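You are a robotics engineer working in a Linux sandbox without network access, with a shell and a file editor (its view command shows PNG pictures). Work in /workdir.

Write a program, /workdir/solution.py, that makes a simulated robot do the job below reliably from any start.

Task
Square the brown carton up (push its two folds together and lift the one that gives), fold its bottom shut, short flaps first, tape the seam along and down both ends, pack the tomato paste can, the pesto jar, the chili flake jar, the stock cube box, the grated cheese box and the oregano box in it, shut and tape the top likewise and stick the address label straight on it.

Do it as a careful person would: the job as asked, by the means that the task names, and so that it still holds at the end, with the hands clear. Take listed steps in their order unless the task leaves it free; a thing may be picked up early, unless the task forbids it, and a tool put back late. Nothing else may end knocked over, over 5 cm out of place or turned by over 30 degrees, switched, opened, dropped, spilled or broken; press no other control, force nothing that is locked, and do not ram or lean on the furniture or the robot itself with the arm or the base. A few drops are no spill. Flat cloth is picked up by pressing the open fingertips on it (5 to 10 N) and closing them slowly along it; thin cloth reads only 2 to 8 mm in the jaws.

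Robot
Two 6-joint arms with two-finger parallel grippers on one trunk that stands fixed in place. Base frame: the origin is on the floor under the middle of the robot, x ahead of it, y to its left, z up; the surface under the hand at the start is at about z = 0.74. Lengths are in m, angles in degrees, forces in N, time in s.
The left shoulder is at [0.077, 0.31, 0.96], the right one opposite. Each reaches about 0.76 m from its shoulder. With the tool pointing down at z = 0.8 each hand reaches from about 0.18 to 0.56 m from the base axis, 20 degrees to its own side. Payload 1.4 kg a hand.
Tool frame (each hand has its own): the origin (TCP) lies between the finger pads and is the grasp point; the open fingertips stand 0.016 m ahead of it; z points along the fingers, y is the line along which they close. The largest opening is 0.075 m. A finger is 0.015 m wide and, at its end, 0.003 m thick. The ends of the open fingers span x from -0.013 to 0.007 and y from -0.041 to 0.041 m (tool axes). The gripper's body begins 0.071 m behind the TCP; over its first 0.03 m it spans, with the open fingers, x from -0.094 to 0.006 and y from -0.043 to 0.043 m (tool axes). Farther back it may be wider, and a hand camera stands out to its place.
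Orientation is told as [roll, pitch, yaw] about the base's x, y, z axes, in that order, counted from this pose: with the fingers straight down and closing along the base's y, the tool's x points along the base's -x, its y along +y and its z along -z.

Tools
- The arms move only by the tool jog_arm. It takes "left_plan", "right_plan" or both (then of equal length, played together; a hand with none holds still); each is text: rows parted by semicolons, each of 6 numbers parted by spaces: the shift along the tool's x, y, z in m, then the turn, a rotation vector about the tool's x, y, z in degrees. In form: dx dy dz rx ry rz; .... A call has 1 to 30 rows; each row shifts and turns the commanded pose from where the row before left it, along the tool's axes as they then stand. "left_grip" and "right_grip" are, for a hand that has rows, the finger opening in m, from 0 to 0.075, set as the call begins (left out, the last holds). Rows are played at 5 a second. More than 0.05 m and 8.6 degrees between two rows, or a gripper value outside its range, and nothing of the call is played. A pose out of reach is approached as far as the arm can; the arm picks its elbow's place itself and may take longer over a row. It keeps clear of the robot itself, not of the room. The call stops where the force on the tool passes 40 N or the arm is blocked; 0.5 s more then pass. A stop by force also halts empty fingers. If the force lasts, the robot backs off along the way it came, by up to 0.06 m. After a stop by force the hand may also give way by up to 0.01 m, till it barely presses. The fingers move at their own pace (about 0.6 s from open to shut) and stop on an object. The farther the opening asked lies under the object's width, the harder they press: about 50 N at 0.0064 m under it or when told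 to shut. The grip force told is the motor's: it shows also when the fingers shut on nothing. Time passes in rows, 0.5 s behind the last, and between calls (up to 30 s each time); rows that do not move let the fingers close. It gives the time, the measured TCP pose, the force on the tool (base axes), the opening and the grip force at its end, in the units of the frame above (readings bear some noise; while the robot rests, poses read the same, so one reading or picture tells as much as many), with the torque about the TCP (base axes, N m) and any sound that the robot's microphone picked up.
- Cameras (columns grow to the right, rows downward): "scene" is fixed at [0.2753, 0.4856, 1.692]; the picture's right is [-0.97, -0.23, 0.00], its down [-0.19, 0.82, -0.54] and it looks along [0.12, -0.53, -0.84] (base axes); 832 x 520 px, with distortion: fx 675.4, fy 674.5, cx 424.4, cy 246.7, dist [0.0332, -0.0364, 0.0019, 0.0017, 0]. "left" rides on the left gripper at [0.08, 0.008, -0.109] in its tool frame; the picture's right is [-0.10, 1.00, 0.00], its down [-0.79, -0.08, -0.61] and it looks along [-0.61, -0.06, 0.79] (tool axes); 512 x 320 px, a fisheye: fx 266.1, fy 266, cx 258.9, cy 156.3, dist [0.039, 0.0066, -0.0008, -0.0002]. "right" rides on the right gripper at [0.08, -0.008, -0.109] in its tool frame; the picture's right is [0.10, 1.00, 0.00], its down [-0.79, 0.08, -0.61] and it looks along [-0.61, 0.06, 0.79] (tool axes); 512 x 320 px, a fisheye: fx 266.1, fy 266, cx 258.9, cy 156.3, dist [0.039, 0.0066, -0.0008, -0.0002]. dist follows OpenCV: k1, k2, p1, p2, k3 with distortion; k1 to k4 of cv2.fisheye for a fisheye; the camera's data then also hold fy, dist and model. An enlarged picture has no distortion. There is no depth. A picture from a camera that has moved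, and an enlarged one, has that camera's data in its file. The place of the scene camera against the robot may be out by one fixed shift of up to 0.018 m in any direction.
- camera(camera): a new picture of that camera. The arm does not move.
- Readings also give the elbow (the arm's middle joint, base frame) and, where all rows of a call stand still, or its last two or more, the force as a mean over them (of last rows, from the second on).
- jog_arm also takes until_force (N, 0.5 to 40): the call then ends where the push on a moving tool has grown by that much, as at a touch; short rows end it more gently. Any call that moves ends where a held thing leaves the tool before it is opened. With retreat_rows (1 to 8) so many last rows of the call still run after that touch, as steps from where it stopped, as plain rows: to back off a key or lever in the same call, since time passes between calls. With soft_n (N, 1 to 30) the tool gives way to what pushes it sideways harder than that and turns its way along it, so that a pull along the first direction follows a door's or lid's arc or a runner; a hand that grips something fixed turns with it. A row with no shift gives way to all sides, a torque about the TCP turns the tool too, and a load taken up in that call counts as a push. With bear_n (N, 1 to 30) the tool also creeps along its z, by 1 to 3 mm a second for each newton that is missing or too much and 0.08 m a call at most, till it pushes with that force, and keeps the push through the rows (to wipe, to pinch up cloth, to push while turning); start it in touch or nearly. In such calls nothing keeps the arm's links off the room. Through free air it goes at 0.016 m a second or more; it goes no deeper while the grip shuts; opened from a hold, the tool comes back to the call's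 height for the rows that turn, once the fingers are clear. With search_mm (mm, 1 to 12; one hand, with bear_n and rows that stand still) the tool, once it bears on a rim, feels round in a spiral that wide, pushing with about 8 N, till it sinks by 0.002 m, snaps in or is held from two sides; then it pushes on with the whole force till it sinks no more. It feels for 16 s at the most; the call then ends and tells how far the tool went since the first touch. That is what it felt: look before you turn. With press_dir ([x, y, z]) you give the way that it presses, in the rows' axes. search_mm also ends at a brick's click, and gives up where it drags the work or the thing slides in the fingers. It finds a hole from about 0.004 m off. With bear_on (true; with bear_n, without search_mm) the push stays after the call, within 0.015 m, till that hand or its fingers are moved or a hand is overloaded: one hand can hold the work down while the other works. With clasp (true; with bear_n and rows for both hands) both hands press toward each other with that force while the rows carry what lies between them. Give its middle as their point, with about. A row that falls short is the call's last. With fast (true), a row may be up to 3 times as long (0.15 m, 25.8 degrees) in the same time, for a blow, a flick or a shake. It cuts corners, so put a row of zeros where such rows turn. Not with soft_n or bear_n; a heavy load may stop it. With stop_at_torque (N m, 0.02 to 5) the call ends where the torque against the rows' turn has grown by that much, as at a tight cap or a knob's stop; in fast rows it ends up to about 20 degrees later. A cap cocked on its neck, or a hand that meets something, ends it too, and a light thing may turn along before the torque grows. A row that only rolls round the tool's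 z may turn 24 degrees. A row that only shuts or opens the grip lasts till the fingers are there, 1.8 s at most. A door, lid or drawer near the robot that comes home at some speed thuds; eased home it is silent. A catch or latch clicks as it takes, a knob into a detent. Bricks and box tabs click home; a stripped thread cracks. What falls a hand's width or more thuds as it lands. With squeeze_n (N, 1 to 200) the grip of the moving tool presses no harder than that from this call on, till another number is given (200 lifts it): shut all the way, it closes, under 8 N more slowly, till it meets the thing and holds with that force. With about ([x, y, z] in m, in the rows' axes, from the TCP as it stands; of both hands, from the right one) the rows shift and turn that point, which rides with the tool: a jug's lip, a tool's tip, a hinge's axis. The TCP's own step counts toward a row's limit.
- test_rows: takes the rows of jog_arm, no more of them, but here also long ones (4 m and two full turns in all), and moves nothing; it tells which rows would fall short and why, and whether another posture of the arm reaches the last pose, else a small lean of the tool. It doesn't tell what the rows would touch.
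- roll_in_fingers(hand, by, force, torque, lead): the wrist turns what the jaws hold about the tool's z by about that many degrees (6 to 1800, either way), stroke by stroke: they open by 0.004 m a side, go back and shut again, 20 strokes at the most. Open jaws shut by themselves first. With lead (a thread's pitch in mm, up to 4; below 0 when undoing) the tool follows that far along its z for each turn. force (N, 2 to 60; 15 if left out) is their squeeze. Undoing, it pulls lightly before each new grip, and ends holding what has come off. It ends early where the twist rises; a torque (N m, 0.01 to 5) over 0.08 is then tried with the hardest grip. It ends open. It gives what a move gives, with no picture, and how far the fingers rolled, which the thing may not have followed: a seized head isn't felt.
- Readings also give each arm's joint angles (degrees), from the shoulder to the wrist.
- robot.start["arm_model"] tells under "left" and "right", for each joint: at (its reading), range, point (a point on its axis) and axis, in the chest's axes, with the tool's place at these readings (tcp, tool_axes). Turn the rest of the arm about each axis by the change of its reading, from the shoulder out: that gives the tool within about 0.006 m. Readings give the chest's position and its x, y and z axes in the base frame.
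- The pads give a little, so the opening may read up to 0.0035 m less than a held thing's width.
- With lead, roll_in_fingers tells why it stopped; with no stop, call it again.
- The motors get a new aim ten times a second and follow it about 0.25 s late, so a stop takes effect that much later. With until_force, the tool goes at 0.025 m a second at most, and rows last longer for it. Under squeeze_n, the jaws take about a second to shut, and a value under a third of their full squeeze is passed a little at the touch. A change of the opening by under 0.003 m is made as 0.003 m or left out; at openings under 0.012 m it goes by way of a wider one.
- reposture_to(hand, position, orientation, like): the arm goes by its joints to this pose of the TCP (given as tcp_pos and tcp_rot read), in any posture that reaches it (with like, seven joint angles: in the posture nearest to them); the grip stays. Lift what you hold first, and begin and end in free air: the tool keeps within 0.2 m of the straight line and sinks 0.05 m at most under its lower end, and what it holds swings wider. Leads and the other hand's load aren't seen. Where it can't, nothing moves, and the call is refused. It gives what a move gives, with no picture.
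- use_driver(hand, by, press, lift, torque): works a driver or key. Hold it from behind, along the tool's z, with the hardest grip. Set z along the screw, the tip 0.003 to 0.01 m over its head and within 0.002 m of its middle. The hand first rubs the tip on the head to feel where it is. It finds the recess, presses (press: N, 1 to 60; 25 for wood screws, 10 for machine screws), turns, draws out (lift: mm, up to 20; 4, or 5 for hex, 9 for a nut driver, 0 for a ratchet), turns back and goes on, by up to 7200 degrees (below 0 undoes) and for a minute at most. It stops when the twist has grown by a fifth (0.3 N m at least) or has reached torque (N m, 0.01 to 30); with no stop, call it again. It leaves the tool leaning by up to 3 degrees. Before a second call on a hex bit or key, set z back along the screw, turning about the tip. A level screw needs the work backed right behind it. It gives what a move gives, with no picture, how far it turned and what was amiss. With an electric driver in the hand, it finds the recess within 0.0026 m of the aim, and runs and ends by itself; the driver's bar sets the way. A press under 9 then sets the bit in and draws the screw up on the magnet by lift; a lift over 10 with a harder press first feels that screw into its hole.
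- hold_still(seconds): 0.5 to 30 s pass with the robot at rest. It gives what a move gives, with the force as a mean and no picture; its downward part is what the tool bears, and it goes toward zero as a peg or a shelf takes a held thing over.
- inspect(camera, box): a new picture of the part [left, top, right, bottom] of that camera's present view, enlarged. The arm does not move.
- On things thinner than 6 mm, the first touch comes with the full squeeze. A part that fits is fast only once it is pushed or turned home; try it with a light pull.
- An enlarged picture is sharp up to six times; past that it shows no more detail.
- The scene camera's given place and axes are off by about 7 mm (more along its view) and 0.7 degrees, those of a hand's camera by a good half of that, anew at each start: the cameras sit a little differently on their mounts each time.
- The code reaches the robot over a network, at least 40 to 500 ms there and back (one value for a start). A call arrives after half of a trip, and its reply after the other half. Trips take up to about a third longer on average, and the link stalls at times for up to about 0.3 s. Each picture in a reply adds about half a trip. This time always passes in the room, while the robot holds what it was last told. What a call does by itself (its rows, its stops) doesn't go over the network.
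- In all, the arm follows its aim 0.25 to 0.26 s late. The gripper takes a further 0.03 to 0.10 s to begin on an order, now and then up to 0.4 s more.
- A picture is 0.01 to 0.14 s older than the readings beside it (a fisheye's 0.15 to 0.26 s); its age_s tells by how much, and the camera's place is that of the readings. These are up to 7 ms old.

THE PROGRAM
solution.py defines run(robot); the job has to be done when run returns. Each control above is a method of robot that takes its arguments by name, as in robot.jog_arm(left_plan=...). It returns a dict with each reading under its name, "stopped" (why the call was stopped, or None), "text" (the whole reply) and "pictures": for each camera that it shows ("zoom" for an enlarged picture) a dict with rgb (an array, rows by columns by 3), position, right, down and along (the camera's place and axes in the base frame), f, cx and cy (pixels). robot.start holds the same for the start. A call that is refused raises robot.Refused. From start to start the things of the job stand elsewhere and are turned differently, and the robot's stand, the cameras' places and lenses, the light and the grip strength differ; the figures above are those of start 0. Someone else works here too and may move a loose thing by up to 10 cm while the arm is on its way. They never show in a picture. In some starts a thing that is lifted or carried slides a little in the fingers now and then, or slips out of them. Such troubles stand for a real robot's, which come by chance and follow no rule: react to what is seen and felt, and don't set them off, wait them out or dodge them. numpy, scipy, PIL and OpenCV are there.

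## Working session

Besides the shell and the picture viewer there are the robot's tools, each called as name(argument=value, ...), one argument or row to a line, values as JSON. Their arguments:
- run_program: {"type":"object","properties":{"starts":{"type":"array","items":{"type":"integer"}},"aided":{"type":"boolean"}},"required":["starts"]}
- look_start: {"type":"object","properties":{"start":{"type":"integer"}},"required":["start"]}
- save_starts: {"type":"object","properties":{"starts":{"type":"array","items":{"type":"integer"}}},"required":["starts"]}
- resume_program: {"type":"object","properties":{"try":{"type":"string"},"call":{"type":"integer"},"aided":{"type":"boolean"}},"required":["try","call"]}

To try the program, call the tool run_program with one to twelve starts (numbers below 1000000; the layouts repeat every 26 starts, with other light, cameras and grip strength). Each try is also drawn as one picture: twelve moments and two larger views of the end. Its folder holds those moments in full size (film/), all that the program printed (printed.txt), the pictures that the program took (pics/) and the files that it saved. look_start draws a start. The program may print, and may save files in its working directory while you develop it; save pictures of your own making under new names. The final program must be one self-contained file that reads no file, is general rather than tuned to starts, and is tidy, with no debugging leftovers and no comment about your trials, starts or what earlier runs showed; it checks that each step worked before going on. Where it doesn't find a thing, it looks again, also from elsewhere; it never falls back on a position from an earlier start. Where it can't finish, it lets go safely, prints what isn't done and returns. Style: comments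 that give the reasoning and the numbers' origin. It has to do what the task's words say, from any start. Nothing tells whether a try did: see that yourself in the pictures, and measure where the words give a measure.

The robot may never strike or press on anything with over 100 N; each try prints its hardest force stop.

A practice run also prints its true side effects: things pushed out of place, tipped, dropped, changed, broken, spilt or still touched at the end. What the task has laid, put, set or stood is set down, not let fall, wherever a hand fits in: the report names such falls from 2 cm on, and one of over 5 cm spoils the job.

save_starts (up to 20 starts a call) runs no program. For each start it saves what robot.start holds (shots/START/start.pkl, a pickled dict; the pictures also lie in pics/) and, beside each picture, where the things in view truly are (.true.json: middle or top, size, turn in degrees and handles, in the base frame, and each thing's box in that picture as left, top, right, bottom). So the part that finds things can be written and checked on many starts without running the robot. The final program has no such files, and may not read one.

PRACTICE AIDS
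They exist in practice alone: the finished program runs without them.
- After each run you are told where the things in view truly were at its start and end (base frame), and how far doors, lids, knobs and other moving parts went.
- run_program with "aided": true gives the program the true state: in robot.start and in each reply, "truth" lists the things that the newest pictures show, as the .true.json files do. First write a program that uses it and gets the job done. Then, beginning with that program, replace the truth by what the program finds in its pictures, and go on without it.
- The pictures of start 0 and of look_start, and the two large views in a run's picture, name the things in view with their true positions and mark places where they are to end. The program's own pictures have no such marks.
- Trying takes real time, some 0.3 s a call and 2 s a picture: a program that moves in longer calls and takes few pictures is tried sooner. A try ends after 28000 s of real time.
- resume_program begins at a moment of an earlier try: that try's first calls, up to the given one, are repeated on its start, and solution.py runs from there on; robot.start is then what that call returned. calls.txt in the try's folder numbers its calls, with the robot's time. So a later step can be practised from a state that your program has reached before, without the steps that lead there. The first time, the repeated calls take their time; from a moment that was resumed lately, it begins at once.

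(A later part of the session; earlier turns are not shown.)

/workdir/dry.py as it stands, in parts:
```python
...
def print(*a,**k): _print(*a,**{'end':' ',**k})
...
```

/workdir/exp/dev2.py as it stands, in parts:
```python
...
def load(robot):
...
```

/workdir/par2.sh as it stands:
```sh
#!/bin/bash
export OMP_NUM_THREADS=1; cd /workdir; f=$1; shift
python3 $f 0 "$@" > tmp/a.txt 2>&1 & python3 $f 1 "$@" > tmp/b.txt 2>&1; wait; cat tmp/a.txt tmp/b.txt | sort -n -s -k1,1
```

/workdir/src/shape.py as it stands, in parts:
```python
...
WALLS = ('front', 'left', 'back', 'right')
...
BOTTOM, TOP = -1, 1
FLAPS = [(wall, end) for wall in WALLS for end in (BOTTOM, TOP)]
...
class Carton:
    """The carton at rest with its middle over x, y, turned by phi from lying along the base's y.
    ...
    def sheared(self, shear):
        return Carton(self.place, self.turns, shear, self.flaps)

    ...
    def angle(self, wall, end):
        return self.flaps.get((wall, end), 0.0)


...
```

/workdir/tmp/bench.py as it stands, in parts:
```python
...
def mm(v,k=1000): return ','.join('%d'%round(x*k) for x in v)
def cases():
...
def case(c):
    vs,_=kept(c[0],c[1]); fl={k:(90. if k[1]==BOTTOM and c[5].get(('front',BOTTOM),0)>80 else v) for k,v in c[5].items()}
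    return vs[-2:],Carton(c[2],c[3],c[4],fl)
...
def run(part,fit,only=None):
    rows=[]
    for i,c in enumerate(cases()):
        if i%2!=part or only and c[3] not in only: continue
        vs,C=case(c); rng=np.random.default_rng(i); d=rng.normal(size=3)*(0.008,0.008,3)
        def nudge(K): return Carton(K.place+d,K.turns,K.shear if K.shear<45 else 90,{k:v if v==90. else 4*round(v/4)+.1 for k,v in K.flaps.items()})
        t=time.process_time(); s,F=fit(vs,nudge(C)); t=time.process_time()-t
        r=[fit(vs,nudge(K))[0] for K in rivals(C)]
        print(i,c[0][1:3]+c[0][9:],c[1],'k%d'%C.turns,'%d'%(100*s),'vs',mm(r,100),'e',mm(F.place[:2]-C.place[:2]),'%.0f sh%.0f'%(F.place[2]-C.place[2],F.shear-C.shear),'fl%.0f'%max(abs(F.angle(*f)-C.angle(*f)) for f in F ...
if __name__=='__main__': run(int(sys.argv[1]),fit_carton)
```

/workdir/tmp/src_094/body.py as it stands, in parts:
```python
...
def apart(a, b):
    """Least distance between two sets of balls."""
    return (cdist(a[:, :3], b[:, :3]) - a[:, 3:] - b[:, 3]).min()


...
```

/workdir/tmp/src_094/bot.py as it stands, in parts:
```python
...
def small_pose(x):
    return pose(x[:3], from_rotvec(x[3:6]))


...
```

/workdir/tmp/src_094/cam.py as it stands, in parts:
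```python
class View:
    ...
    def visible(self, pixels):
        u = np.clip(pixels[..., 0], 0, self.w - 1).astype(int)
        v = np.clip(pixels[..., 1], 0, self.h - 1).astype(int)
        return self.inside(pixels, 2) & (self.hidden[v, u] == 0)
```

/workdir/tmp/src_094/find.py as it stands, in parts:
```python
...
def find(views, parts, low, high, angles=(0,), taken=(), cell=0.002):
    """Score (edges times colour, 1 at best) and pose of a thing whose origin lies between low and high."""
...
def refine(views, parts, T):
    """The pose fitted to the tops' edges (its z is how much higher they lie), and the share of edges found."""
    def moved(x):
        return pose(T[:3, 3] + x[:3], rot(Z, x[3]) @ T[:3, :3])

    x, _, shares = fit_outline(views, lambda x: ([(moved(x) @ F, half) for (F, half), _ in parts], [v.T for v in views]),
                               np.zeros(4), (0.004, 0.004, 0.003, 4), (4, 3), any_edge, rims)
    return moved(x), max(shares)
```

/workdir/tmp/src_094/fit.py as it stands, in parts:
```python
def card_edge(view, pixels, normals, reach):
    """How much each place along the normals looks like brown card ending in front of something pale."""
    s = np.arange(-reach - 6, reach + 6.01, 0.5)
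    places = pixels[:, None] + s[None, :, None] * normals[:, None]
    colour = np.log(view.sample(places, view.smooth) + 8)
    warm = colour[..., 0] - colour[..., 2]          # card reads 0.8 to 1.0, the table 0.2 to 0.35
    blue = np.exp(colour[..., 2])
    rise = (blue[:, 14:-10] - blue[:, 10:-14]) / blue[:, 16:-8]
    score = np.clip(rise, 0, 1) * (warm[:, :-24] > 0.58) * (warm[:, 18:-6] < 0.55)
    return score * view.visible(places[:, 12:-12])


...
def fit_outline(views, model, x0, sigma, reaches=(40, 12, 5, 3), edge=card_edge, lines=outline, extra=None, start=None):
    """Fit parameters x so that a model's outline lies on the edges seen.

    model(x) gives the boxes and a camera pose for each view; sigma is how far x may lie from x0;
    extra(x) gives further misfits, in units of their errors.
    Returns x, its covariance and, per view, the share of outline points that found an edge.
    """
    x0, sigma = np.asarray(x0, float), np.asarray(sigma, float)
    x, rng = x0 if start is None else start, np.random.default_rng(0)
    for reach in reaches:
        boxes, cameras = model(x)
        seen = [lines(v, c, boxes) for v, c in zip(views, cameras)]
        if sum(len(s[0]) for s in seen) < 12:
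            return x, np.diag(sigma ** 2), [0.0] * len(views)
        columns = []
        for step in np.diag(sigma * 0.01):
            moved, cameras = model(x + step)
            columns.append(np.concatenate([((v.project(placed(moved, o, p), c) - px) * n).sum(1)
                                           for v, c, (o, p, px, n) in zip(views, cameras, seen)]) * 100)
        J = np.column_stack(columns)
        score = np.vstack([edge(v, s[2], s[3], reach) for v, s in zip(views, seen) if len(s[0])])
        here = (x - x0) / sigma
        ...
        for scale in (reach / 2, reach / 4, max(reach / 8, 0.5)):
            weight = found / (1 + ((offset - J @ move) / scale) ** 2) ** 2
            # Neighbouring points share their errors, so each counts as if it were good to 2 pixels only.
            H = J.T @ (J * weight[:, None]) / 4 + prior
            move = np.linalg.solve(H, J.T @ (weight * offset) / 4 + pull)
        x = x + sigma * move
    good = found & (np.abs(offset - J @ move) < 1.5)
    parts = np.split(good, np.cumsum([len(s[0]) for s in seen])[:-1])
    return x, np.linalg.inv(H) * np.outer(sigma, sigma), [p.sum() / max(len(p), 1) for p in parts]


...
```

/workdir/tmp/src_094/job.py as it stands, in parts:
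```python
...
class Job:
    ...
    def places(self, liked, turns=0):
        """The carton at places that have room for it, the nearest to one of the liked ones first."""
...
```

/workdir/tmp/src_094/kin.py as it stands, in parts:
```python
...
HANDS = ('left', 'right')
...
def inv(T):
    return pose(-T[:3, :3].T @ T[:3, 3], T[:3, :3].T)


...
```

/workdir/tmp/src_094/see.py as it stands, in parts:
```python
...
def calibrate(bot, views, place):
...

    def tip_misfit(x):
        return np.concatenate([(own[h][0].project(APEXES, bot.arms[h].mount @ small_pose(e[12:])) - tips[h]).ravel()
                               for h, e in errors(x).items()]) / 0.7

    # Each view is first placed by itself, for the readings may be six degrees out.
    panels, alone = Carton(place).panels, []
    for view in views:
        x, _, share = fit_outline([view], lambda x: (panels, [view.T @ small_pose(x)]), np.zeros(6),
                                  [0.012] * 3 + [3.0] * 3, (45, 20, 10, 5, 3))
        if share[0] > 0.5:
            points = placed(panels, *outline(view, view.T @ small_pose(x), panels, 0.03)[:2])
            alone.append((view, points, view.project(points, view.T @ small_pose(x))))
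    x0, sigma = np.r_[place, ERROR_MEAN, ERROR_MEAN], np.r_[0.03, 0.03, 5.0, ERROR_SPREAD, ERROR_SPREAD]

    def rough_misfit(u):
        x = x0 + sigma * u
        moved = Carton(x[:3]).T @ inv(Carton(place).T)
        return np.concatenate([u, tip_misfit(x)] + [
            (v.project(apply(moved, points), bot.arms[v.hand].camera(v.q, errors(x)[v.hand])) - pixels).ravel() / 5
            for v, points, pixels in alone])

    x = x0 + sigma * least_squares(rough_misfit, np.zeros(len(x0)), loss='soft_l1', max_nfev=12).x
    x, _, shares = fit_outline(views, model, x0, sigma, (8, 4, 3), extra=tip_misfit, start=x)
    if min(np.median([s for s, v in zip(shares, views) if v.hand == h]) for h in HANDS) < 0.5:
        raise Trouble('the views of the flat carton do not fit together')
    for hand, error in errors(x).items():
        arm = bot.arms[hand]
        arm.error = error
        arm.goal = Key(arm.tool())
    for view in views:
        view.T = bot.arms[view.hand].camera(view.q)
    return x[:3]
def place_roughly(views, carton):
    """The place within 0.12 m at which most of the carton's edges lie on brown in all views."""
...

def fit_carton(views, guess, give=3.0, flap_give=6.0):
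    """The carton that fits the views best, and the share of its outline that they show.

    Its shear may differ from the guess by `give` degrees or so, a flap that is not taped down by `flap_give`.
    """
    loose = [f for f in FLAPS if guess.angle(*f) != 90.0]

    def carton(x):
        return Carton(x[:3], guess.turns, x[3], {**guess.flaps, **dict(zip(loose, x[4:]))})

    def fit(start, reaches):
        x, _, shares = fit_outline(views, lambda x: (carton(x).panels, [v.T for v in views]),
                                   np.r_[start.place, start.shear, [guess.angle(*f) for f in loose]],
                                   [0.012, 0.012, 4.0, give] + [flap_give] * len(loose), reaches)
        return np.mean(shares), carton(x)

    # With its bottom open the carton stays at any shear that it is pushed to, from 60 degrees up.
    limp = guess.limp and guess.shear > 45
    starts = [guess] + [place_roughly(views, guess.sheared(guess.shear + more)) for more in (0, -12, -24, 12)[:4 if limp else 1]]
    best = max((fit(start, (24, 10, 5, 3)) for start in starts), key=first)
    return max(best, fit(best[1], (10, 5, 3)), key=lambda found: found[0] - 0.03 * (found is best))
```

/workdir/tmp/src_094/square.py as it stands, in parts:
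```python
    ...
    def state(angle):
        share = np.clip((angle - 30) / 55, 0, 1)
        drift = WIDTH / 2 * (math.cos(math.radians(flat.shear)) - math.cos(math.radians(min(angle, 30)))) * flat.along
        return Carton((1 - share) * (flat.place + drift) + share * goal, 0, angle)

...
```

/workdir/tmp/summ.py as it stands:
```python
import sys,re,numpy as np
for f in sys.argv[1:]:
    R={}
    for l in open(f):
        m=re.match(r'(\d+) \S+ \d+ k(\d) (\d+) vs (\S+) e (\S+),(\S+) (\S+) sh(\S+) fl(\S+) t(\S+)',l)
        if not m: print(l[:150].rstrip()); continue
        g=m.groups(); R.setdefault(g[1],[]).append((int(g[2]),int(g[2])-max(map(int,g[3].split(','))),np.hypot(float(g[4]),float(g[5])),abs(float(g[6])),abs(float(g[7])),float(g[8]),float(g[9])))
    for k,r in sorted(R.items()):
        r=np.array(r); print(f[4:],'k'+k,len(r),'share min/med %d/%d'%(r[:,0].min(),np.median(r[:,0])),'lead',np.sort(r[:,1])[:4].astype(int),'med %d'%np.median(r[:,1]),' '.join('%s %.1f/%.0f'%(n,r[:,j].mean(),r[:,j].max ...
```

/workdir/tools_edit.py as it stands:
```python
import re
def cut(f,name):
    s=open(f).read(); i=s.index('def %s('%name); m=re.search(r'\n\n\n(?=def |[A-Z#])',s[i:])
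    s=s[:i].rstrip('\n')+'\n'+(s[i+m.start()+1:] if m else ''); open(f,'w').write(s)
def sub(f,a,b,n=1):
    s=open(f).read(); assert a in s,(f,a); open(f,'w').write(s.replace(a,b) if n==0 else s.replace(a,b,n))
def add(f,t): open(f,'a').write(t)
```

View /workdir/tmp/m.png

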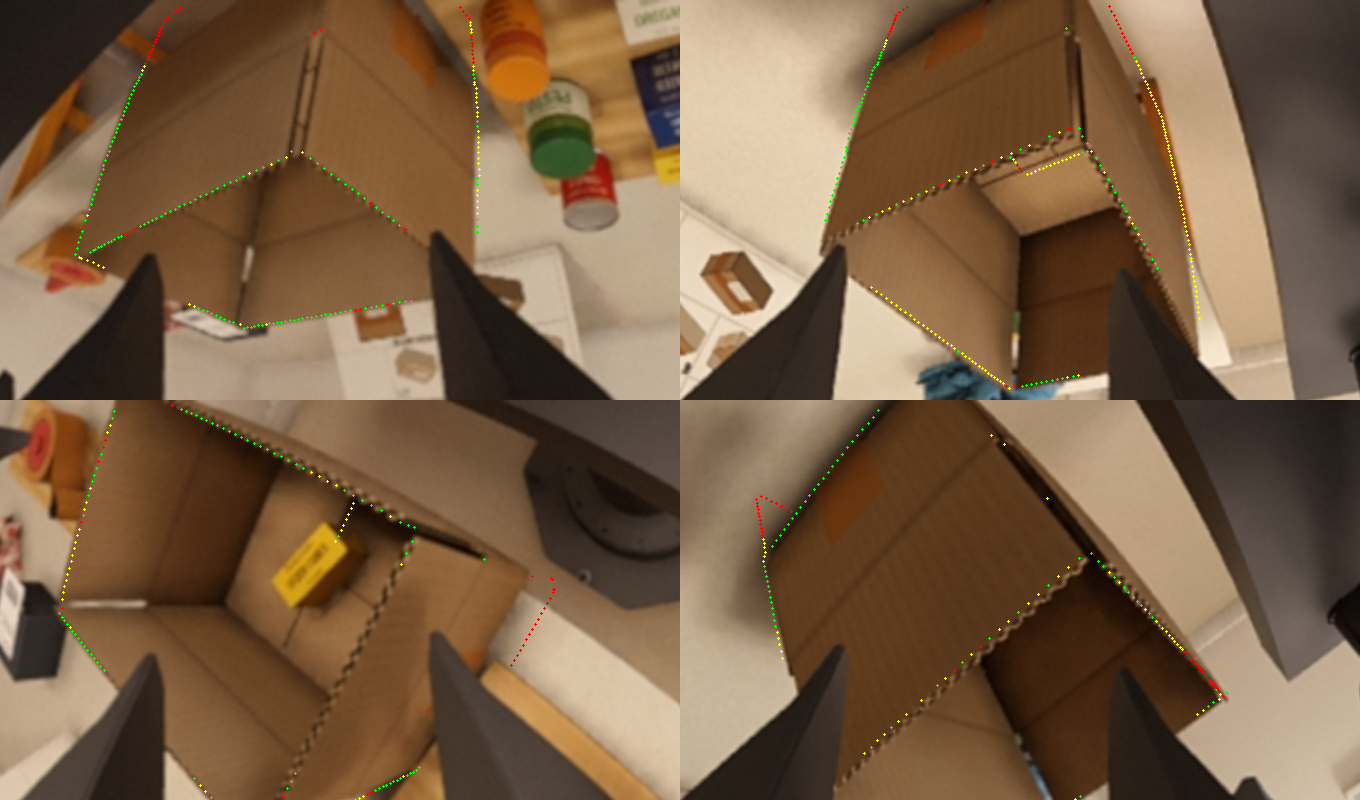

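```bash
cd /workdir && grep -n "fit_outline\|fit_carton\|refine(" src/*.py | grep -v "^src/fit.py" | cut -c1-170 && python3 - <<'E'
from tools_edit import *
sub('src/fit.py','''    """How much each place along the normals looks like brown card ending in front of something pale."""''','''    """How much each place along the normals looks like the end of brown card.

    From afar only an end in front of something pale counts; close by, any change of colour does.
    """''')
sub('src/fit.py','''    score = np.clip(rise, 0, 1) * (warm[:, :-24] > 0.58) * (warm[:, 18:-6] < 0.55)
    return score * view.visible(places[:, 12:-12])''','''    score = np.clip(rise, 0, 1) * (warm[:, 18:-6] < 0.55)
    if reach < 7:
        score = np.maximum(score, 0.3 * np.tanh(1.7 * np.linalg.norm(colour[:, 14:-10] - colour[:, 10:-14], axis=2)))
    return score * (warm[:, :-24] > 0.58) * view.visible(places[:, 12:-12])''')
sub('src/fit.py','''    Returns x, its covariance and, per view, the share of outline points that found an edge.''','''    Returns x and, per view, how many outline points found an edge and how many there were.''')
sub('src/fit.py','''            return x, np.diag(sigma ** 2), [0.0] * len(views)''','''            return x, np.zeros(len(views)), np.ones(len(views))''')
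sub('src/fit.py','''    return x, np.linalg.inv(H) * np.outer(sigma, sigma), [p.sum() / max(len(p), 1) for p in parts]''','''    return x, np.array([p.sum() for p in parts]), np.array([max(len(p), 1) for p in parts])''')
sub('src/find.py','''    x, _, shares = fit_outline(''','''    x, hits, counts = fit_outline(''')
sub('src/find.py','''    return moved(x), max(shares)''','''    return moved(x), max(hits / counts)''')
sub('src/see.py','''        x, _, share = fit_outline([view], lambda x: (panels, [view.T @ small_pose(x)]), np.zeros(6),
                                  [0.012] * 3 + [3.0] * 3, (45, 20, 10, 5, 3))
        if share[0] > 0.5:''','''        x, hits, counts = fit_outline([view], lambda x: (panels, [view.T @ small_pose(x)]), np.zeros(6),
                                      [0.012] * 3 + [3.0] * 3, (45, 20, 10, 5, 3))
        if hits > 0.5 * counts:''')
sub('src/see.py','''    x, _, shares = fit_outline(views, model, x0, sigma, (8, 4, 3), extra=tip_misfit, start=x)
    if min(np.median([s for s, v in zip(shares, views) if v.hand == h]) for h in HANDS) < 0.5:''','''    x, hits, counts = fit_outline(views, model, x0, sigma, (8, 4, 3), extra=tip_misfit, start=x)
    if min(np.median([s for s, v in zip(hits / counts, views) if v.hand == h]) for h in HANDS) < 0.5:''')
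cut('src/see.py','fit_carton')
add('src/see.py','''def fit_carton(views, guess, give=3.0, flap_give=6.0):
    """The carton that fits the views best: its support, the share of its outline that is seen, and itself.

    The support is the number of outline points seen beyond half of them; it tells rival guesses apart.
    The shear may differ from the guess by `give` degrees or so, a flap that is not taped down by `flap_give`.
    """
    loose = [f for f in FLAPS if guess.angle(*f) != 90.0]
    n = 4 + len(loose)

    def carton(x):
        return Carton(x[:3], guess.turns, x[3], {**guess.flaps, **dict(zip(loose, x[4:n]))})

    def model(x):
        return carton(x).panels, [v.T @ small_pose((0, 0, 0, *turn, 0)) for v, turn in zip(views, x[n:].reshape(-1, 2))]

    def fit(start, reaches):
        x, hits, counts = fit_outline(views, model, np.r_[start.place, start.shear, [start.angle(*f) for f in loose], [0, 0] * len(views)],
                                      [0.012, 0.012, 4.0, give] + [flap_give] * len(loose) + [CAM] * 2 * len(views), reaches)
        return (hits - counts / 2).sum(), hits.sum() / counts.sum(), carton(x)

    # With its bottom open the carton stays at any shear that it is pushed to, from 60 degrees up.
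    limp = guess.limp and guess.shear > 45
    starts = [guess] + [place_roughly(views, guess.sheared(guess.shear + more)) for more in (0, -12, -24, 12)[:4 if limp else 1]]
    best = max((fit(start, (24, 10, 5, 3)) for start in starts), key=first)
    return max(best, fit(Carton(best[2].place, guess.turns, best[2].shear, guess.flaps), (10, 6, 4, 3)), key=first)
''')
s=open('tmp/bench.py').read()
s=s.replace("fl={k:(90. if k[1]==BOTTOM and c[5].get(('front',BOTTOM),0)>80 else v) for k,v in c[5].items()}","fl=dict(c[5])\n    if c[3]>1 or fl.get(('front',BOTTOM),0)>80: fl.update({(w,BOTTOM):90. for w in WALLS})")
s=s.replace("s,F=fit(vs,nudge(C))","s,sh,F=fit(vs,nudge(C))").replace("'%d'%(100*s),'vs',mm(r,100)","'%d'%(100*sh),'vs',mm(100*sh-s+np.array(r),1)")
open('tmp/bench.py','w').write(s)
E
cat > tmp/b2.py <<'E'
exec(open('tmp/bench.py').read().split('if __name__')[0])
CAM=float(sys.argv[2])
run(int(sys.argv[1]),fit_carton)
E
for c in 0.01 0.15 0.3; do ./par2.sh tmp/b2.py $c > tmp/c$c.txt; done; python3 tmp/summ.py tmp/c0.01.txt tmp/c0.15.txt tmp/c0.3.txt
```

```text
src/find.py:64:def refine(views, parts, T):
src/find.py:69:    x, _, shares = fit_outline(views, lambda x: ([(moved(x) @ F, half) for (F, half), _ in parts], [v.T for v in views]),
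src/job.py:137:            fits = [fit_carton(views, guess, give) for guess in guesses]
src/pack.py:44:        job.things[name] = standing(job, name, refine(views, parts[:1], T)[0])
src/pack.py:183:        share, seen = fit_carton([bot.picture(LEFT)], job.carton, 0.01, 0.01)
src/see.py:130:        x, _, share = fit_outline([view], lambda x: (panels, [view.T @ small_pose(x)]), np.zeros(6),
src/see.py:145:    x, _, shares = fit_outline(views, model, x0, sigma, (8, 4, 3), extra=tip_misfit, start=x)
src/see.py:174:def fit_carton(views, guess, give=3.0, flap_give=6.0):
src/see.py:185:        x, _, shares = fit_outline(views, lambda x: (carton(x).panels, [v.T for v in views]),
src/square.py:84:    seen = fit_carton([bot.picture(hand) for hand in HANDS], flat, 0.01, 0.01)[1]
src/survey.py:38:    job.gun = refine(views, GUN_TOPS, T)[0] @ pose(NO_SHIFT, np.diag([1.0, -1.0, -1.0]))
src/survey.py:46:    T = refine(views, LABEL_TOPS, T)[0]
Traceback (most recent call last):
  File "/workdir/tmp/b2.py", line 3, in <module>
    run(int(sys.argv[1]),fit_carton)
    ~~~^^^^^^^^^^^^^^^^^^^^^^^^^^^^^
  File "<string>", line 37, in run
  File "<string>", line 195, in fit_carton
  File "<string>", line 195, in <genexpr>
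  File "<string>", line 189, in fit
NameError: name 'CAM' is not defined. Did you mean: 'CAL'?
Traceback (most recent call last):
  File "/workdir/tmp/b2.py", line 3, in <module>
    run(int(sys.argv[1]),fit_carton)
    ~~~^^^^^^^^^^^^^^^^^^^^^^^^^^^^^
  File "<string>", line 37, in run
  File "<string>", line 195, in fit_carton
  File "<string>", line 195, in <genexpr>
  File "<string>", line 189, in fit
NameError: name 'CAM' is not defined. Did you mean: 'CAL'?
Traceback (most recent call last):
  File "/workdir/tmp/b2.py", line 3, in <module>
    run(int(sys.argv[1]),fit_carton)
    ~~~^^^^^^^^^^^^^^^^^^^^^^^^^^^^^
  File "<string>", line 37, in run
  File "<string>", line 195, in fit_carton
  File "<string>", line 195, in <genexpr>
  File "<string>", line 189, in fit
NameError: name 'CAM' is not defined. Did you mean: 'CAL'?
Traceback (most recent call last):
  File "/workdir/tmp/b2.py", line 3, in <module>
    run(int(sys.argv[1]),fit_carton)
    ~~~^^^^^^^^^^^^^^^^^^^^^^^^^^^^^
  File "<string>", line 37, in run
  File "<string>", line 195, in fit_carton
  File "<string>", line 195, in <genexpr>
  File "<string>", line 189, in fit
NameError: name 'CAM' is not defined. Did you mean: 'CAL'?
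Traceback (most recent call last):
  File "/workdir/tmp/b2.py", line 3, in <module>
    run(int(sys.argv[1]),fit_carton)
    ~~~^^^^^^^^^^^^^^^^^^^^^^^^^^^^^
  File "<string>", line 37, in run
  File "<string>", line 195, in fit_carton
  File "<string>", line 195, in <genexpr>
  File "<string>", line 189, in fit
NameError: name 'CAM' is not defined. Did you mean: 'CAL'?
Traceback (most recent call last):
  File "/workdir/tmp/b2.py", line 3, in <module>
    run(int(sys.argv[1]),fit_carton)
    ~~~^^^^^^^^^^^^^^^^^^^^^^^^^^^^^
  File "<string>", line 37, in run
  File "<string>", line 195, in fit_carton
  File "<string>", line 195, in <genexpr>
  File "<string>", line 189, in fit
NameError: name 'CAM' is not defined. Did you mean: 'CAL'?
```

```bash
cd /workdir && sed -i 's/^CAM=float(sys.argv\[2\])/fit_carton.__globals__["CAM"]=float(sys.argv[2])/' tmp/b2.py; for c in 0.01 0.15 0.3; do ./par2.sh tmp/b2.py $c > tmp/c$c.txt; done; python3 tmp/summ.py tmp/c0.01.txt tmp/c0.15.txt tmp/c0.3.txt | head -14
```

```text
c0.01.txt k0 15 share min/med 83/88 lead [111 112 121 122] med 135 mm 1.8/3 phi 0.1/1 sh 0.4/1 fl 2.5/5 t 0.6/1
c0.01.txt k1 27 share min/med 55/80 lead [-1  2 12 24] med 42 mm 3.6/31 phi 0.4/2 sh 2.1/27 fl 3.4/9 t 0.6/1
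c0.01.txt k2 2 share min/med 86/86 lead [70 94] med 82 mm 1.7/2 phi 0.0/0 sh 0.0/0 fl 1.5/2 t 0.4/0
c0.01.txt k3 16 share min/med 54/74 lead [-5  0  1  1] med 27 mm 2.5/7 phi 0.6/3 sh 0.6/4 fl 3.1/6 t 0.3/0
c0.15.txt k0 15 share min/med 83/91 lead [115 122 127 130] med 137 mm 1.4/3 phi 0.2/1 sh 0.4/1 fl 2.7/5 t 0.6/1
c0.15.txt k1 27 share min/med 62/84 lead [ 5 17 23 23] med 45 mm 3.5/33 phi 0.4/2 sh 1.7/26 fl 3.3/11 t 0.6/1
c0.15.txt k2 2 share min/med 87/87 lead [48 91] med 69 mm 1.7/2 phi 0.0/0 sh 0.0/0 fl 1.5/2 t 0.4/0
c0.15.txt k3 16 share min/med 56/79 lead [-19   3   4  13] med 28 mm 2.4/8 phi 0.5/2 sh 0.6/4 fl 2.1/5 t 0.4/0
c0.3.txt k0 15 share min/med 81/91 lead [120 121 126 133] med 141 mm 1.5/3 phi 0.1/1 sh 0.5/1 fl 2.3/5 t 0.6/1
c0.3.txt k1 27 share min/med 63/87 lead [11 17 21 25] med 45 mm 3.4/32 phi 0.3/2 sh 1.8/26 fl 2.8/11 t 0.6/1
c0.3.txt k2 2 share min/med 86/86 lead [48 60] med 54 mm 1.7/2 phi 0.0/0 sh 0.0/0 fl 1.0/1 t 0.4/0
c0.3.txt k3 16 share min/med 73/82 lead [16 19 26 28] med 32 mm 2.2/6 phi 0.3/1 sh 0.4/3 fl 1.5/4 t 0.4/0
```

```bash
cd /workdir && ./par2.sh tmp/b2.py 0.45 > tmp/c0.45.txt; python3 tmp/summ.py tmp/c0.45.txt; awk '$5<77 || $9 ~ /^-?([5-9]|[0-9][0-9])/ || $9 ~ /,-?([5-9]|[0-9][0-9])/' tmp/c0.3.txt; python3 - <<'E'
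exec(open('tmp/bench.py').read().split('if __name__')[0])
print(state(case(cases()[18])[1]))
E
sed -n 1,117p src/flaps.py
```

```text
c0.45.txt k0 15 share min/med 84/92 lead [119 126 126 133] med 141 mm 1.6/3 phi 0.2/1 sh 0.3/1 fl 2.3/6 t 0.6/1
c0.45.txt k1 27 share min/med 65/87 lead [15 19 19 26] med 48 mm 3.5/32 phi 0.3/2 sh 1.6/26 fl 2.7/11 t 0.6/1
c0.45.txt k2 2 share min/med 86/86 lead [46 54] med 50 mm 1.5/2 phi 0.0/0 sh 0.0/0 fl 1.5/2 t 0.4/0
c0.45.txt k3 16 share min/med 75/83 lead [ 7 13 22 23] med 35 mm 2.1/6 phi 0.2/1 sh 0.5/3 fl 1.2/3 t 0.4/0
10 887 205 k1 93 vs 2,-81 e 0,5 -0 sh1 fl3 t0.8
18 897 164 k1 63 vs 52,-47 e -27,18 -0 sh26 fl11 t0.8
50 947 346 k3 76 vs -11,34 e 1,6 -1 sh3 fl2 t0.4
51 947 349 k3 73 vs -39,45 e -2,0 0 sh1 fl4 t0.4
54 947 391 k3 74 vs -24,55 e 1,-2 0 sh-1 fl2 t0.4
k1 500,-71,70 sh59 0,1,0,1/1,0,0,0


SET = 0.6                           # share of a fold that a crease keeps
CREASE = 1.6                        # N m that a metre of crease takes to fold
HEEL = vec(-0.095, 0, -0.042)       # the fingers' rear corner, tool frame


def flap_pushes(carton, wall, end, angles, aside=NO_SHIFT, reach=0.066):
    """The touches that fold a flap through these angles, `reach` from its crease and `aside` from its middle."""
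    moments = CREASE * (LENGTH if wall in LONG else WIDTH) * np.interp(angles - angles[0], (0, 10, 50), (0, 0.65, 1))
    touches = []
    for angle, moment in zip(angles, moments):
        state = carton.folded([wall], end, angle)
        F = state.flap(wall, end)[0]
        push = end * F[:3, 1]
        touches.append(Touch(apply(F, (0, -end * BOARD / 2, reach - FLAP / 2)) + aside, push, moment / reach * push,
                             state.panels, rot(F[:3, 0], -angle * end)))
    return touches


def flap_keys(job, hand, touches, obstacles=()):
    return fingertip_keys(job.arms[hand], touches, job.around() + list(obstacles), (0, 0.3, 0.6), slant=(-20, 90), near=0.025)


def before(keys, touches, i=0):
    return eased(keys[i], -0.016 * touches[i].push)


def let_rise(keys, touches, i):
    """Back along a push as far as its moment i, and away from the flap."""
    return [eased(key) for key in keys[i:][::-1]] + [before(keys, touches, i)]


def fold(job, carton, walls, end, angle):
    """Fold two opposite flaps in to that angle and let them take a set.

    The carton slides, tips and shears at a fraction of the force that a flap needs, so both hands
    push at once, each on the middle of its flap.  They go as for a square carton, and so draw it square.
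    """
    walls, square = sorted(walls, key=lambda wall: -carton.flap(wall, end)[0][1, 3]), carton.sheared(90.0)
    starts = [carton.angle(wall, end) for wall in walls]
    advance = (angle - min(starts)) * np.linspace(0, 1, 14) ** 1.25
    one, other = (carton.panels[3 * WALLS.index(wall)][0][:3, 3] for wall in walls)
    fence = pose(carton.middle + 0.22 * Z, axes(Z, x=one - other)), vec(0.001, 0.1, 0.15)       # keeps the hands apart
    keys, touches, back = {}, {}, {}
    for hand, wall, start in zip(HANDS, walls, starts):
        angles = np.minimum(start + advance, angle)
        touches[hand] = flap_pushes(square, wall, end, angles)
        touches[hand][0].boxes = square.panels + carton.panels
        keys[hand], merit = flap_keys(job, hand, touches[hand], [fence])
        yield merit
        back[hand] = let_rise(keys[hand], touches[hand], np.argmax(angles > SET * angle - 12))
    yield

    def push():
        job.travel({h: before(keys[h], touches[h]).T for h in HANDS}, {h: 0.0 for h in HANDS})
        job.bot.steer(keys)
        trace('spy', job)  #D
        job.bot.wait(9)
        job.bot.move(back)
        yield

    job.expect(push(), square.folded(walls, end, SET * angle), carton)


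def close_top(job, carton):
    """Fold the long top flaps over the short ones, which spring up too far for them to pass.

    The right hand holds both short flaps down, one under its fingertips and one under their heel, till
    the left has the far flap part way over them; then it folds the near flap against the left's hold.
    """
    bot, right = job.bot, job.arms[RIGHT]
    near, far = sorted(LONG, key=lambda wall: carton.flap(wall, TOP)[0][0, 3])
    flat = carton.folded(SHORT, TOP, 92)

    def hold(aside, lean, height, force=0.0):
        R = rot(Z, carton.place[2] + 90) @ rot(X, lean) @ rot(Y, -39) @ np.diag([1.0, -1.0, -1.0])
        point = carton.middle + (HEIGHT / 2 - BOARD / 2 + height) * Z + aside * carton.across
        return key_at(point, R, (vec(-0.005, 0, 0.016) + HEEL) / 2, -force * Z)

    sweep = [carton.folded([wall], TOP, angle).flap(wall, TOP) for wall, angle in ((far, 0), (far, 15), (far, 30), (far, 42), (near, -8))]
    merit, *stance = max((min(min(right.margin(hold(*stance, h, 12)) / 12, clearance(right.balls(hold(*stance, h).T, 0), sweep) / 0.015)
                              for h in (-0.012, 0.05)), *stance)
                         for stance in itertools.product(np.arange(-0.04, 0, 0.005), range(-24, 1, 4)))
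    yield merit
    holder = functools.partial(hold, *stance)
    far_pushes = flap_pushes(flat, far, TOP, vec(0, 4, 10, 17, 25, 33, 42, 52, 62, 72, 82, 90), 0.015 * carton.along)
    for touch in far_pushes[:7]:
        touch.avoid = np.vstack([right.balls(holder(h).T, 0) for h in (-0.012, 0.04)])
    far_pushes[-1].boxes = far_pushes[-1].boxes + [flat.folded([near], TOP, a).flap(near, TOP) for a in (30, 50, 70)]
    far_pushes[-1].force = -12 * Z
    far_keys, merit = flap_keys(job, LEFT, far_pushes)
    yield merit
    near_pushes = flap_pushes(flat.folded([far], TOP, 90), near, TOP, 90 * np.linspace(0, 1, 10) ** 1.25, -0.015 * carton.along)
    for touch in near_pushes:
        touch.avoid = job.arms[LEFT].balls(far_keys[-1].T, 0)
    near_keys, merit = flap_keys(job, RIGHT, near_pushes)
    yield merit
    yield

    def push():
        job.travel({RIGHT: holder(0.11).T, LEFT: before(far_keys, far_pushes).T}, {h: 0.0 for h in HANDS})
        bot.move({RIGHT: [holder(0.05)]})
        bot.steer({RIGHT: [holder(*moment) for moment in ((0.045, 0), (0.03, 3), (0.015, 5.5), (0, 7), (-0.009, 8), (-0.009, 8))]})
        bot.steer({LEFT: far_keys[:7]})
        trace('spy', job)  #D
        job.carton = flat.folded([far], TOP, 42)
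        bot.move({RIGHT: [holder(0.0, 5), holder(0.02), holder(0.11)]})
        job.travel({RIGHT: before(near_keys, near_pushes).T})
        bot.steer({LEFT: far_keys[6:]})
        bot.steer({RIGHT: near_keys})
        trace('spy', job)  #D
        bot.wait(8)
        bot.move({LEFT: let_rise(far_keys, far_pushes, 6), RIGHT: let_rise(near_keys, near_pushes, 5)})
        yield

    job.expect(push(), flat.folded(LONG, TOP, SET * 90), carton)
```

```bash
cd /workdir && sed -i 's/\[CAM\] \* 2/[0.35] * 2/' src/see.py && sed -n 60,112p src/bot.py && sed -n 135,295p src/bot.py; grep -a -n "did not close" -B3 runs/094_start12/out.txt | cut -c1-260
```

```text
        """The readings plus what the links yield to their weight and to the load the motors hold."""
        return self.q + FLEX * (weight_torques(self.hand, self.q) + STIFFNESS * np.radians(self.q - self.aim))

    def tool(self, q=None, error=None):
        error = self.error if error is None else error
        return self.shoulder(error) @ forward(self.hand, (self.bent() if q is None else q) + error[:6])

    def camera(self, q=None, error=None):
        error = self.error if error is None else error
        return self.tool(q, error) @ self.mount @ small_pose(error[12:])

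    def command(self, key):
        """Motor angles for a key: the soft joints are aimed beyond it by what the forces bend them."""
        q = inverse(self.hand, inv(self.shoulder(self.error)) @ key.T)
        torque = jacobian(self.hand, q, apply(key.T, key.at))[:3].T @ key.force
        if self.weight:
            torque += self.weight[0] * jacobian(self.hand, q, apply(key.T, self.weight[1]))[2]
        return q - self.error[:6] - FLEX * weight_torques(self.hand, q) + GIVE * torque

    def margin(self, key):
        """Degrees left to the arm's limits; each 2 mm left to the robot's body count as one."""
        q = self.command(key if isinstance(key, Key) else Key(key))
        margin = joint_margin(q)
        return margin if margin < 0 else min(margin, 500 * body_room(arm_balls(self.hand, forward(self.hand, q), 0.04)) + 1)

    def miss(self, key=None):
        """Where the tool's point is, counted from where the key wants it."""
        key = key or self.goal
        return apply(self.tool(), key.at) - apply(key.T, key.at)

    def holds(self, width):
        """Whether the fingers stand on something that wide; the pads give by up to 3.5 mm."""
        return -0.005 < self.gap - width < 0.003

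    def balls(self, T=None, gap=None):
        return arm_balls(self.hand, self.goal.T if T is None else T, self.gap if gap is None else gap, self.load)


class Bot:
    """Both arms: moves given as true poses, and pictures with their true cameras."""

    def __init__(self, robot):
        self.robot, self.reply = robot, robot.start
        self.arms = {h: Arm(h, robot.start) for h in HANDS}

    def call(self, name, **arguments):
        reply = getattr(self.robot, name)(**arguments)
        if 'left_tcp_pos' in reply:
            self.reply = reply
            for hand, arm in self.arms.items():
                arm.q, arm.gap = inverse(hand, read_pose(reply, hand)), reply[hand + '_finger_gap']
        return reply

            for hand, rows in aims.items():
                self.arms[hand].aim = rows[first:first + 30][-1]
            if stopped:
                self.regain(*aims)
                raise Trouble(stopped)

    def regain(self, *hands):
        """After a stop the robot's command is no longer known; set it anew to where the arm stands."""
        for hand in hands:
            arm, reading = self.arms[hand], self.reply
            arm.aim = arm.q
            try:
                self.call('reposture_to', hand=hand, position=reading[hand + '_tcp_pos'],
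                          orientation=reading[hand + '_tcp_rot'], like=reading[hand + '_joint angles'])
            except self.robot.Refused:
                pass
            arm.goal = Key(arm.tool())

    def follow(self, aims, grips=None, step=0.045, turn=8.0, rest=0, **options):
        """Go through motor angles by the joints, in as many rows as step (m) and turn (degrees) ask."""
        count = max(map(len, aims.values()))
        ways = {h: [self.arms[h].aim] + q + [q[-1]] * (count - len(q)) for h, q in aims.items()}
        rows = {h: [] for h in ways}
        for i in range(count):
            n = 1
            while True:
                parts = {h: np.linspace(w[i], w[i + 1], n + 1) for h, w in ways.items()}
                worst = max(stride(forward(h, a), forward(h, b), step, turn)
                            for h, p in parts.items() for a, b in zip(p, p[1:]))
                if worst <= 1:
                    break
                n = max(n + 1, int(n * worst))
            for h in rows:
                rows[h] += list(parts[h][1:])
        self.play({h: r + r[-1:] * rest for h, r in rows.items()}, grips, **options)

    def move(self, paths, grips=None, step=0.02, turn=6.0, rest=0, **options):
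        """Go straight from key to key, both hands in step."""
        count = max(map(len, paths.values()))
        keys = {h: [self.arms[h].goal] + [k if isinstance(k, Key) else Key(k) for k in p + p[-1:] * (count - len(p))]
                for h, p in paths.items()}
        aims = {h: [] for h in keys}
        for i in range(count):
            n = math.ceil(max(max(stride(k[i].T, k[i + 1].T, step, turn),
                                  np.linalg.norm(k[i + 1].force - k[i].force) / 4, 1) for k in keys.values()) - 1e-6)
            for h, k in keys.items():
                for j in range(n):
                    key = k[i].towards(k[i + 1], (j + 1) / n)
                    if self.arms[h].margin(key) < 0.2:
                        raise Trouble('the %s hand cannot reach %s' % (h, np.round(key.T[:3, 3], 2)))
                    aims[h].append(self.arms[h].command(key))
        for h, k in keys.items():
            self.arms[h].goal = k[-1]
        self.follow(aims, grips, rest=rest, **options)

    def steer(self, paths, gain=0.8, limit=0.025, step=0.02):
        """Go key by key, and aim each beyond its place by what the ones before were missed.

        A newton more than reckoned bends a wrist by up to 5 mm at the fingertip; this takes it out again.
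        """
        trims = {h: np.zeros(3) for h in paths}
        for keys in zip(*paths.values()):
            self.move({h: [Key(shifted(k.T, trims[h]), k.force, k.at)] for h, k in zip(paths, keys)}, step=step)
            for hand, key in zip(paths, keys):
                miss = self.arms[hand].miss(key)
                if np.linalg.norm(miss) > 0.032:
                    raise Trouble('the %s hand is held up at %s' % (hand, np.round(apply(key.T, key.at), 2)))
                trim = trims[hand] - gain * miss
                trim -= key.firm * (key.firm @ trim)
                trims[hand] = trim * min(1.0, limit / (np.linalg.norm(trim) + 1e-9))
            trace('steer', self, paths, keys)  #D

    def travel(self, goals, obstacles, grips=None, room=0.025, rest=0):
        """Go by the joints to far poses, round the obstacles and the other arm."""
        ways = {h: self.route(h, T, obstacles, room, (grips or {}).get(h)) for h, T in goals.items()}
        if len(goals) == 2 and not (all(ways.values()) and self.pass_each_other(ways)):
            for hand in sorted(goals, key=lambda h: ways[h] is None):
                self.travel({hand: goals[hand]}, obstacles, grips and {h: grips[h] for h in grips if h == hand}, room, rest)
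            return
        for hand, way in ways.items():
            if way is None:
                raise Trouble('no free way for the %s hand to %s' % (hand, np.round(goals[hand][:3, 3], 2)))
        for hand, T in goals.items():
            self.arms[hand].goal = Key(T)
        self.follow({h: [self.arms[h].command(Key(T)) for T in w[1:]] for h, w in ways.items()}, grips, rest=rest)

    def pass_each_other(self, ways):
        count = max(map(len, ways.values()))
        padded = {h: w + w[-1:] * (count - len(w)) for h, w in ways.items()}
        for i in range(count - 1):
            legs = [[self.arms[h].balls(T) for T in joint_leg(h, w[i], w[i + 1], 12)] for h, w in padded.items()]
            if min(apart(a, b) for a, b in zip(*legs)) < 0.02:
                return False
        return True

    def route(self, hand, goal, obstacles, room, grip=None):
        """Poses to pass through, or None.  Near its ends a way may be as tight as those ends are."""
        arm, other = self.arms[hand], self.arms[OTHER[hand]].balls()
        start, gap = arm.goal.T, max(arm.gap, grip or 0)
        if arm.margin(goal) < 0.5:
            return None

        def free(T):
            balls = arm.balls(T, gap)
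            return min(clearance(balls, obstacles), apart(balls, other) - 0.01, body_room(balls) + 0.015)

        ends = [(T[:3, 3], free(T)) for T in (start, goal)]

        def is_open(T):
            return free(T) >= min([room] + [c - 0.002 + 0.1 * np.linalg.norm(T[:3, 3] - p) for p, c in ends])

        def open_leg(A, B):
            leg = joint_leg(hand, A, B)
            return all(map(is_open, leg[len(leg) // 2::-1][::4] + leg))

        # Two trees of ways grow from the ends till they can be joined: at first each climbs to where there is
        # most room, then they branch by chance, mostly upward and towards an easy posture.
        rng, trees = np.random.default_rng(0), ([[start]], [[goal]])
        for attempt in range(2000):
            near, far = trees[attempt % 2], trees[1 - attempt % 2]
            if attempt:
                if 8 < attempt < 25:
                    way = max(near, key=len)
                    T = way_up(arm, way[-1], gap, arm.load, obstacles, 0.01)[-1]
                else:
                    way = max((near[i] for i in rng.integers(len(near), size=2)), key=lambda w: w[-1][2, 3] - 0.01 * len(w))
                    T, size = way[-1], rng.choice((0.35, 1.0))
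                    shift = rng.normal(size=3) * 0.04 + rng.uniform(0, 0.15) * Z - rng.uniform(0, 0.04) * T[:3, 2]
                    R = blend(T, parked(hand), size * rng.uniform(0, 0.5))[:3, :3]
                    T = pose(T[:3, 3] + size * shift, from_rotvec(rng.normal(size=3) * 10 * size) @ R)
                if arm.margin(T) < 3 or not is_open(T) or not open_leg(way[-1], T):
                    continue
                near.append(way + [T])
            here = inverse(hand, near[-1][-1])
            for way in sorted(far, key=lambda w: np.abs(inverse(hand, w[-1]) - here).max() - 300 * w[-1][2, 3])[:2] + far[:1]:
                if open_leg(near[-1][-1], way[-1]):
                    way = (near[-1] + way[::-1])[::1 - 2 * (attempt % 2)]
                    for i in range(len(way) - 2, 0, -1):
                        if open_leg(way[i - 1], way[i + 1]):
                            del way[i]
                    return way
        return None

    def wait(self, seconds):
        self.call('hold_still', seconds=seconds)


def parked(hand):
    return pose([0.3, 0.42 * SIDE[hand], 1.06], rot(Z, 10 * SIDE[hand]) @ rot(Y, -30) @ DOWN)


def stride(A, B, step, turn):
    """How many rows of that size lie between two poses."""
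    D = inv(A) @ B
    return max(np.linalg.norm(D[:3, 3]) / step, np.linalg.norm(rotvec(D[:3, :3])) / turn)


def joint_leg(hand, A, B, count=None):
    qa, qb = inverse(hand, A), inverse(hand, B)
    count = count or int(max(np.abs(qb - qa) / vec(2.5, 2.5, 2.5, 4, 4, 8))) + 2
    return [forward(hand, q) for q in np.linspace(qa, qb, count)]
51-[glance stock 37 d0,-2]305 over 0.718 (-3.35,0.207,317)
52-[glance stock 62 d1,1]== 9 pack the stock cube box: call 315 t 767 cpu 104
53-315 pack_next (0.35,0.0565,0.318) 2
54:[glance grate 65 d0,2]Backing off: the fingers did not close on the grated cheese box
```

```bash
cd /workdir && grep -n "^ *32[0-4]\b" runs/094_start12/calls.txt | cut -c1-200; ls runs/094_start12/pics | awk -F_ '$1>=316 && $1<=322' | head; grep -a "cheese" runs/094_start12/printed.txt | head -3 | cut -c1-300; python3 - <<'E'
import json
for n in (12,7,3,0):
    T={t['name']:t for c in ('scene','left') for t in json.load(open(f'/workdir/shots/{n}/pics/000_{c}.true.json'))['things']}
    print(n,[(k[:6],[round(1000*x) for x in T[k]['size']]) for k in T if any(w in k for w in ('cheese','stock','oregano','jar','can'))])
E
```

```text
320:320 780.1 s jog_arm
321:321 781.4 s jog_arm
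322:322 786.8 s jog_arm
323:323 789.1 s jog_arm
324:324 791.7 s jog_arm
12 [('tomato', [53, 53, 62]), ('pesto ', [54, 54, 66]), ('chili ', [42, 42, 70]), ('stock ', [66, 42, 30]), ('grated', [60, 45, 58]), ('oregan', [56, 36, 50])]
7 [('tomato', [53, 53, 62]), ('pesto ', [54, 54, 66]), ('chili ', [42, 42, 70]), ('stock ', [66, 42, 30]), ('grated', [60, 45, 58]), ('oregan', [56, 36, 50])]
3 [('tomato', [53, 53, 62]), ('pesto ', [54, 54, 66]), ('chili ', [42, 42, 70]), ('stock ', [66, 42, 30]), ('grated', [60, 45, 58]), ('oregan', [56, 36, 50])]
0 [('tomato', [53, 53, 62]), ('pesto ', [54, 54, 66]), ('chili ', [42, 42, 70]), ('stock ', [66, 42, 30]), ('grated', [60, 45, 58]), ('oregan', [56, 36, 50])]
```

```bash
cd /workdir && cat src/label.py && sed -n 76,92p src/square.py && grep -n "\.look(\|look_at_carton(" src/*.py | cut -c1-150
```

```text
LABEL_LENGTH, LABEL_WIDTH, LABEL_HEIGHT = 0.114, 0.076, TABLE + 0.075
BITE = 0.012                        # of the 0.02 that overhang the feeder's bar
# The pinched edge's way along and over the label: in to it and, peeling, up and back.
TO_LABEL, PEEL = ((-0.035, 0.015), (-0.025, 0), (-0.02, 0), (-0.008, 0), (0, 0)), ((-0.004, 0.01), (-0.012, 0.03), (-0.03, 0.06), (-0.05, 0.1))
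# Likewise over its place on the carton.  It hangs from the fingers, and its far end takes hold at 0.075.
LAYING = ((0.035, 0.11), (0.035, 0.095), (0.035, 0.085), (0.034, 0.075), (0.026, 0.06), (0.017, 0.045), (0.01, 0.03), (0.006, 0.018))
AWAY = ((-0.01, 0.02), (-0.03, 0.03), (-0.04, 0.06))


def pinches(edge, way, pitch, twist):
    """Keys with the label between the fingertips; `edge` is the middle of its near edge, x along it."""
    R = edge[:3, :3] @ rot(Y, pitch) @ rot(Z, -twist) @ np.column_stack([Y, Z, X])
    return [key_at(apply(edge, (x + BITE, 0, z)), R, TIP) for x, z in way]


def label_place(carton):
    """As on the instruction card: lengthwise in the middle of the near long flap."""
    return pose(carton.middle + (HALF[2] + 0.001) * Z - LABEL_LENGTH / 2 * carton.along - 0.042 * carton.across, rot(Z, carton.place[2] + 90))


def label_near(views, edge, reach, angles=(0,)):
    """Score and pose of the label, looked for round the one with that edge."""
    middle = apply(edge, (LABEL_LENGTH / 2, 0, 0))
    return find(views, [part(0, 0, middle[2], LABEL_LENGTH, LABEL_WIDTH, WHITE)], middle[:2] - reach, middle[:2] + reach, yaw_of(edge) + np.array(angles))


def stick_label(job, carton):
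    """The right hand peels the label off and lays it; the left pins it down and then presses it on all along."""
    bot, left, right, place = job.bot, job.arms[LEFT], job.arms[RIGHT], label_place(carton)

    def ease(keys, gap, solids):
        return min(min(right.margin(key) / 10, clearance(arm_balls(RIGHT, key.T, gap), solids) / 0.005, 1) for key in keys)

    def stance(pitch, twist):
        return min(ease(pinches(job.label, TO_LABEL[::4] + PEEL[-1:], pitch, twist), 0.022, job.around('label', 'feeder') + carton.panels),
                   ease(pinches(place, LAYING[::7] + AWAY[1:], 35, twist), 0.012, job.around() + carton.panels)) - abs(twist) / 200

    merit, pitch, twist = max(((stance(*option), *option) for option in itertools.product((32, 38, 26), (0, 10, 20, 30, -10, -20))), key=first)
    yield merit
    laying = pinches(place, LAYING, 35, twist)
    touches = [Touch(apply(place, (x, 0, 0)), -Z, -7 * Z, carton.panels) for x in (0.07, 0.05, 0.025, 0.008, 0.1)]
    touches[0].avoid = arm_balls(RIGHT, laying[-1].T, 0.012)
    (pin, *dabs), merit = fingertip_keys(left, touches, job.around())
    yield merit
    yield
    trace('note', job, 'label', pitch, twist)  #D
    taking = pinches(job.label, TO_LABEL, pitch, twist)
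    job.park(LEFT)
    job.travel({RIGHT: taking[0].T}, {RIGHT: 0.022}, rest=2)
    bot.steer({RIGHT: taking[1:]}, step=0.01)
    bot.move({RIGHT: [right.goal]}, {RIGHT: 0.0}, rest=4)
    bot.move({RIGHT: pinches(job.label, PEEL, pitch, twist)}, step=0.006)
    right.load = np.array([(*apply(inv(right.goal.T), apply(right.goal.T, (0, 0, 0.035)) - drop * Z), 0.03) for drop in (0, 0.04)])
    job.travel({RIGHT: laying[0].T}, rest=2)
    right.load = None
    bot.steer({RIGHT: laying[1:]}, step=0.01)
    bot.travel({LEFT: eased(pin, 0.03 * Z).T}, job.everything(), {LEFT: 0.0})
    bot.move({LEFT: [eased(pin, -0.002 * Z), pin]}, step=0.008)
    bot.move({RIGHT: [right.goal]}, {RIGHT: 0.012}, rest=3)
    bot.move({RIGHT: pinches(place, AWAY, 35, twist)}, step=0.005)
    job.park(RIGHT)
    for dab in dabs:
        bot.move({LEFT: [eased(left.goal), eased(left.goal, 0.015 * Z), eased(dab, 0.015 * Z), eased(dab, -0.002 * Z), dab]}, step=0.008)
    bot.move({LEFT: [eased(left.goal), eased(left.goal, 0.04 * Z)]})
    job.park(LEFT)


def label_carton(job, liked):
    points = apply(job.label, [(x, y, 0) for x in (0, 0.057, 0.114) for y in (-0.05, 0.05)])
    find_label(job, job.look(RIGHT, points, 2, distance=0.26), points[:, :2].mean(0) - 0.13, points[:, :2].mean(0) + 0.13)
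    job.do(stick_label, liked)
    job.look_at_carton()
    place = label_place(job.carton)
    views = job.look(RIGHT, apply(place, [(x, y, 0) for x in (0, 0.114) for y in (-0.04, 0.04)]), 2, distance=0.26)
    score, T = label_near(views, place, 0.05, range(-30, 31, 2))
    trace('note', job, 'label seen', score, wrap(yaw_of(T) - yaw_of(place), 180))  #D
    if score > 0.3:
        job.label_skew = abs(wrap(yaw_of(T) - yaw_of(place), 180))

    def tip(hand):
        return apply(job.arms[hand].tool(), job.arms[hand].goal.at)

    def span():
        return np.linalg.norm(tip(LEFT) - tip(RIGHT))

    job.travel({h: key.T for h, key in keys(flat, (0.05, 0.05), 0.012).items()}, gaps_of, rest=2)
    seen = fit_carton([bot.picture(hand) for hand in HANDS], flat, 0.01, 0.01)[1]
    trace('note', job, 'close look', seen.place - flat.place, stance)  #D
    if np.linalg.norm(seen.middle - flat.middle) > 0.007 or abs(seen.place[2] - flat.place[2]) > 3:
        raise Trouble('the flat carton has been moved')
    go(keys(flat, (0.008, 0.008), 0.012))
    go(keys(flat, (-0.005, -0.005), 0.012), step=0.004)
    floor.update({h: np.clip(tip(h)[2] - TABLE, -0.003, 0.002) for h in HANDS})
    trace('note', job, 'floor', [tip(h)[2] for h in HANDS])  #D
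    # The right fold stands 7 to 14 mm over the table; a fingertip higher than 9 mm slips over it.
src/job.py:118:                views += self.look(hand, area(low, high, parts[0][0][0][2, 3]), more, earlier=views)
src/job.py:125:    def look_at_carton(self, *guesses, give=3.0):
src/job.py:167:        self.look_at_carton(*outcomes)
src/label.py:72:    find_label(job, job.look(RIGHT, points, 2, distance=0.26), points[:, :2].mean(0) - 0.13, points[:, :2].mean(0) + 0.13)
src/label.py:74:    job.look_at_carton()
src/label.py:76:    views = job.look(RIGHT, apply(place, [(x, y, 0) for x in (0, 0.114) for y in (-0.04, 0.04)]), 2, distance=0.26)
src/main.py:47:                    job.look_at_carton()
src/pack.py:52:    find_goods(job, job.look(LEFT, area(low, high, TABLE + 0.05), 3), low, high)
src/pack.py:193:        job.look_at_carton()
src/pack.py:197:    seen = glance(job.look(LEFT, skin(there)[2::3, :3], distance=0.3), name, there, 0.02)
src/survey.py:18:                    views += job.look(hand, area((0.3, -0.35), (0.6, 0.2), TABLE), 1 + attempt, distance=0.4)
src/survey.py:63:        views[hand] += job.look(hand, area(low, high, TABLE + 0.05), 4, distance=0.33)
src/tape.py:33:    find_gun(job, job.look(RIGHT, points, 2, distance=0.26), job.gun[:2, 3] - 0.13, job.gun[:2, 3] + 0.13)
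```

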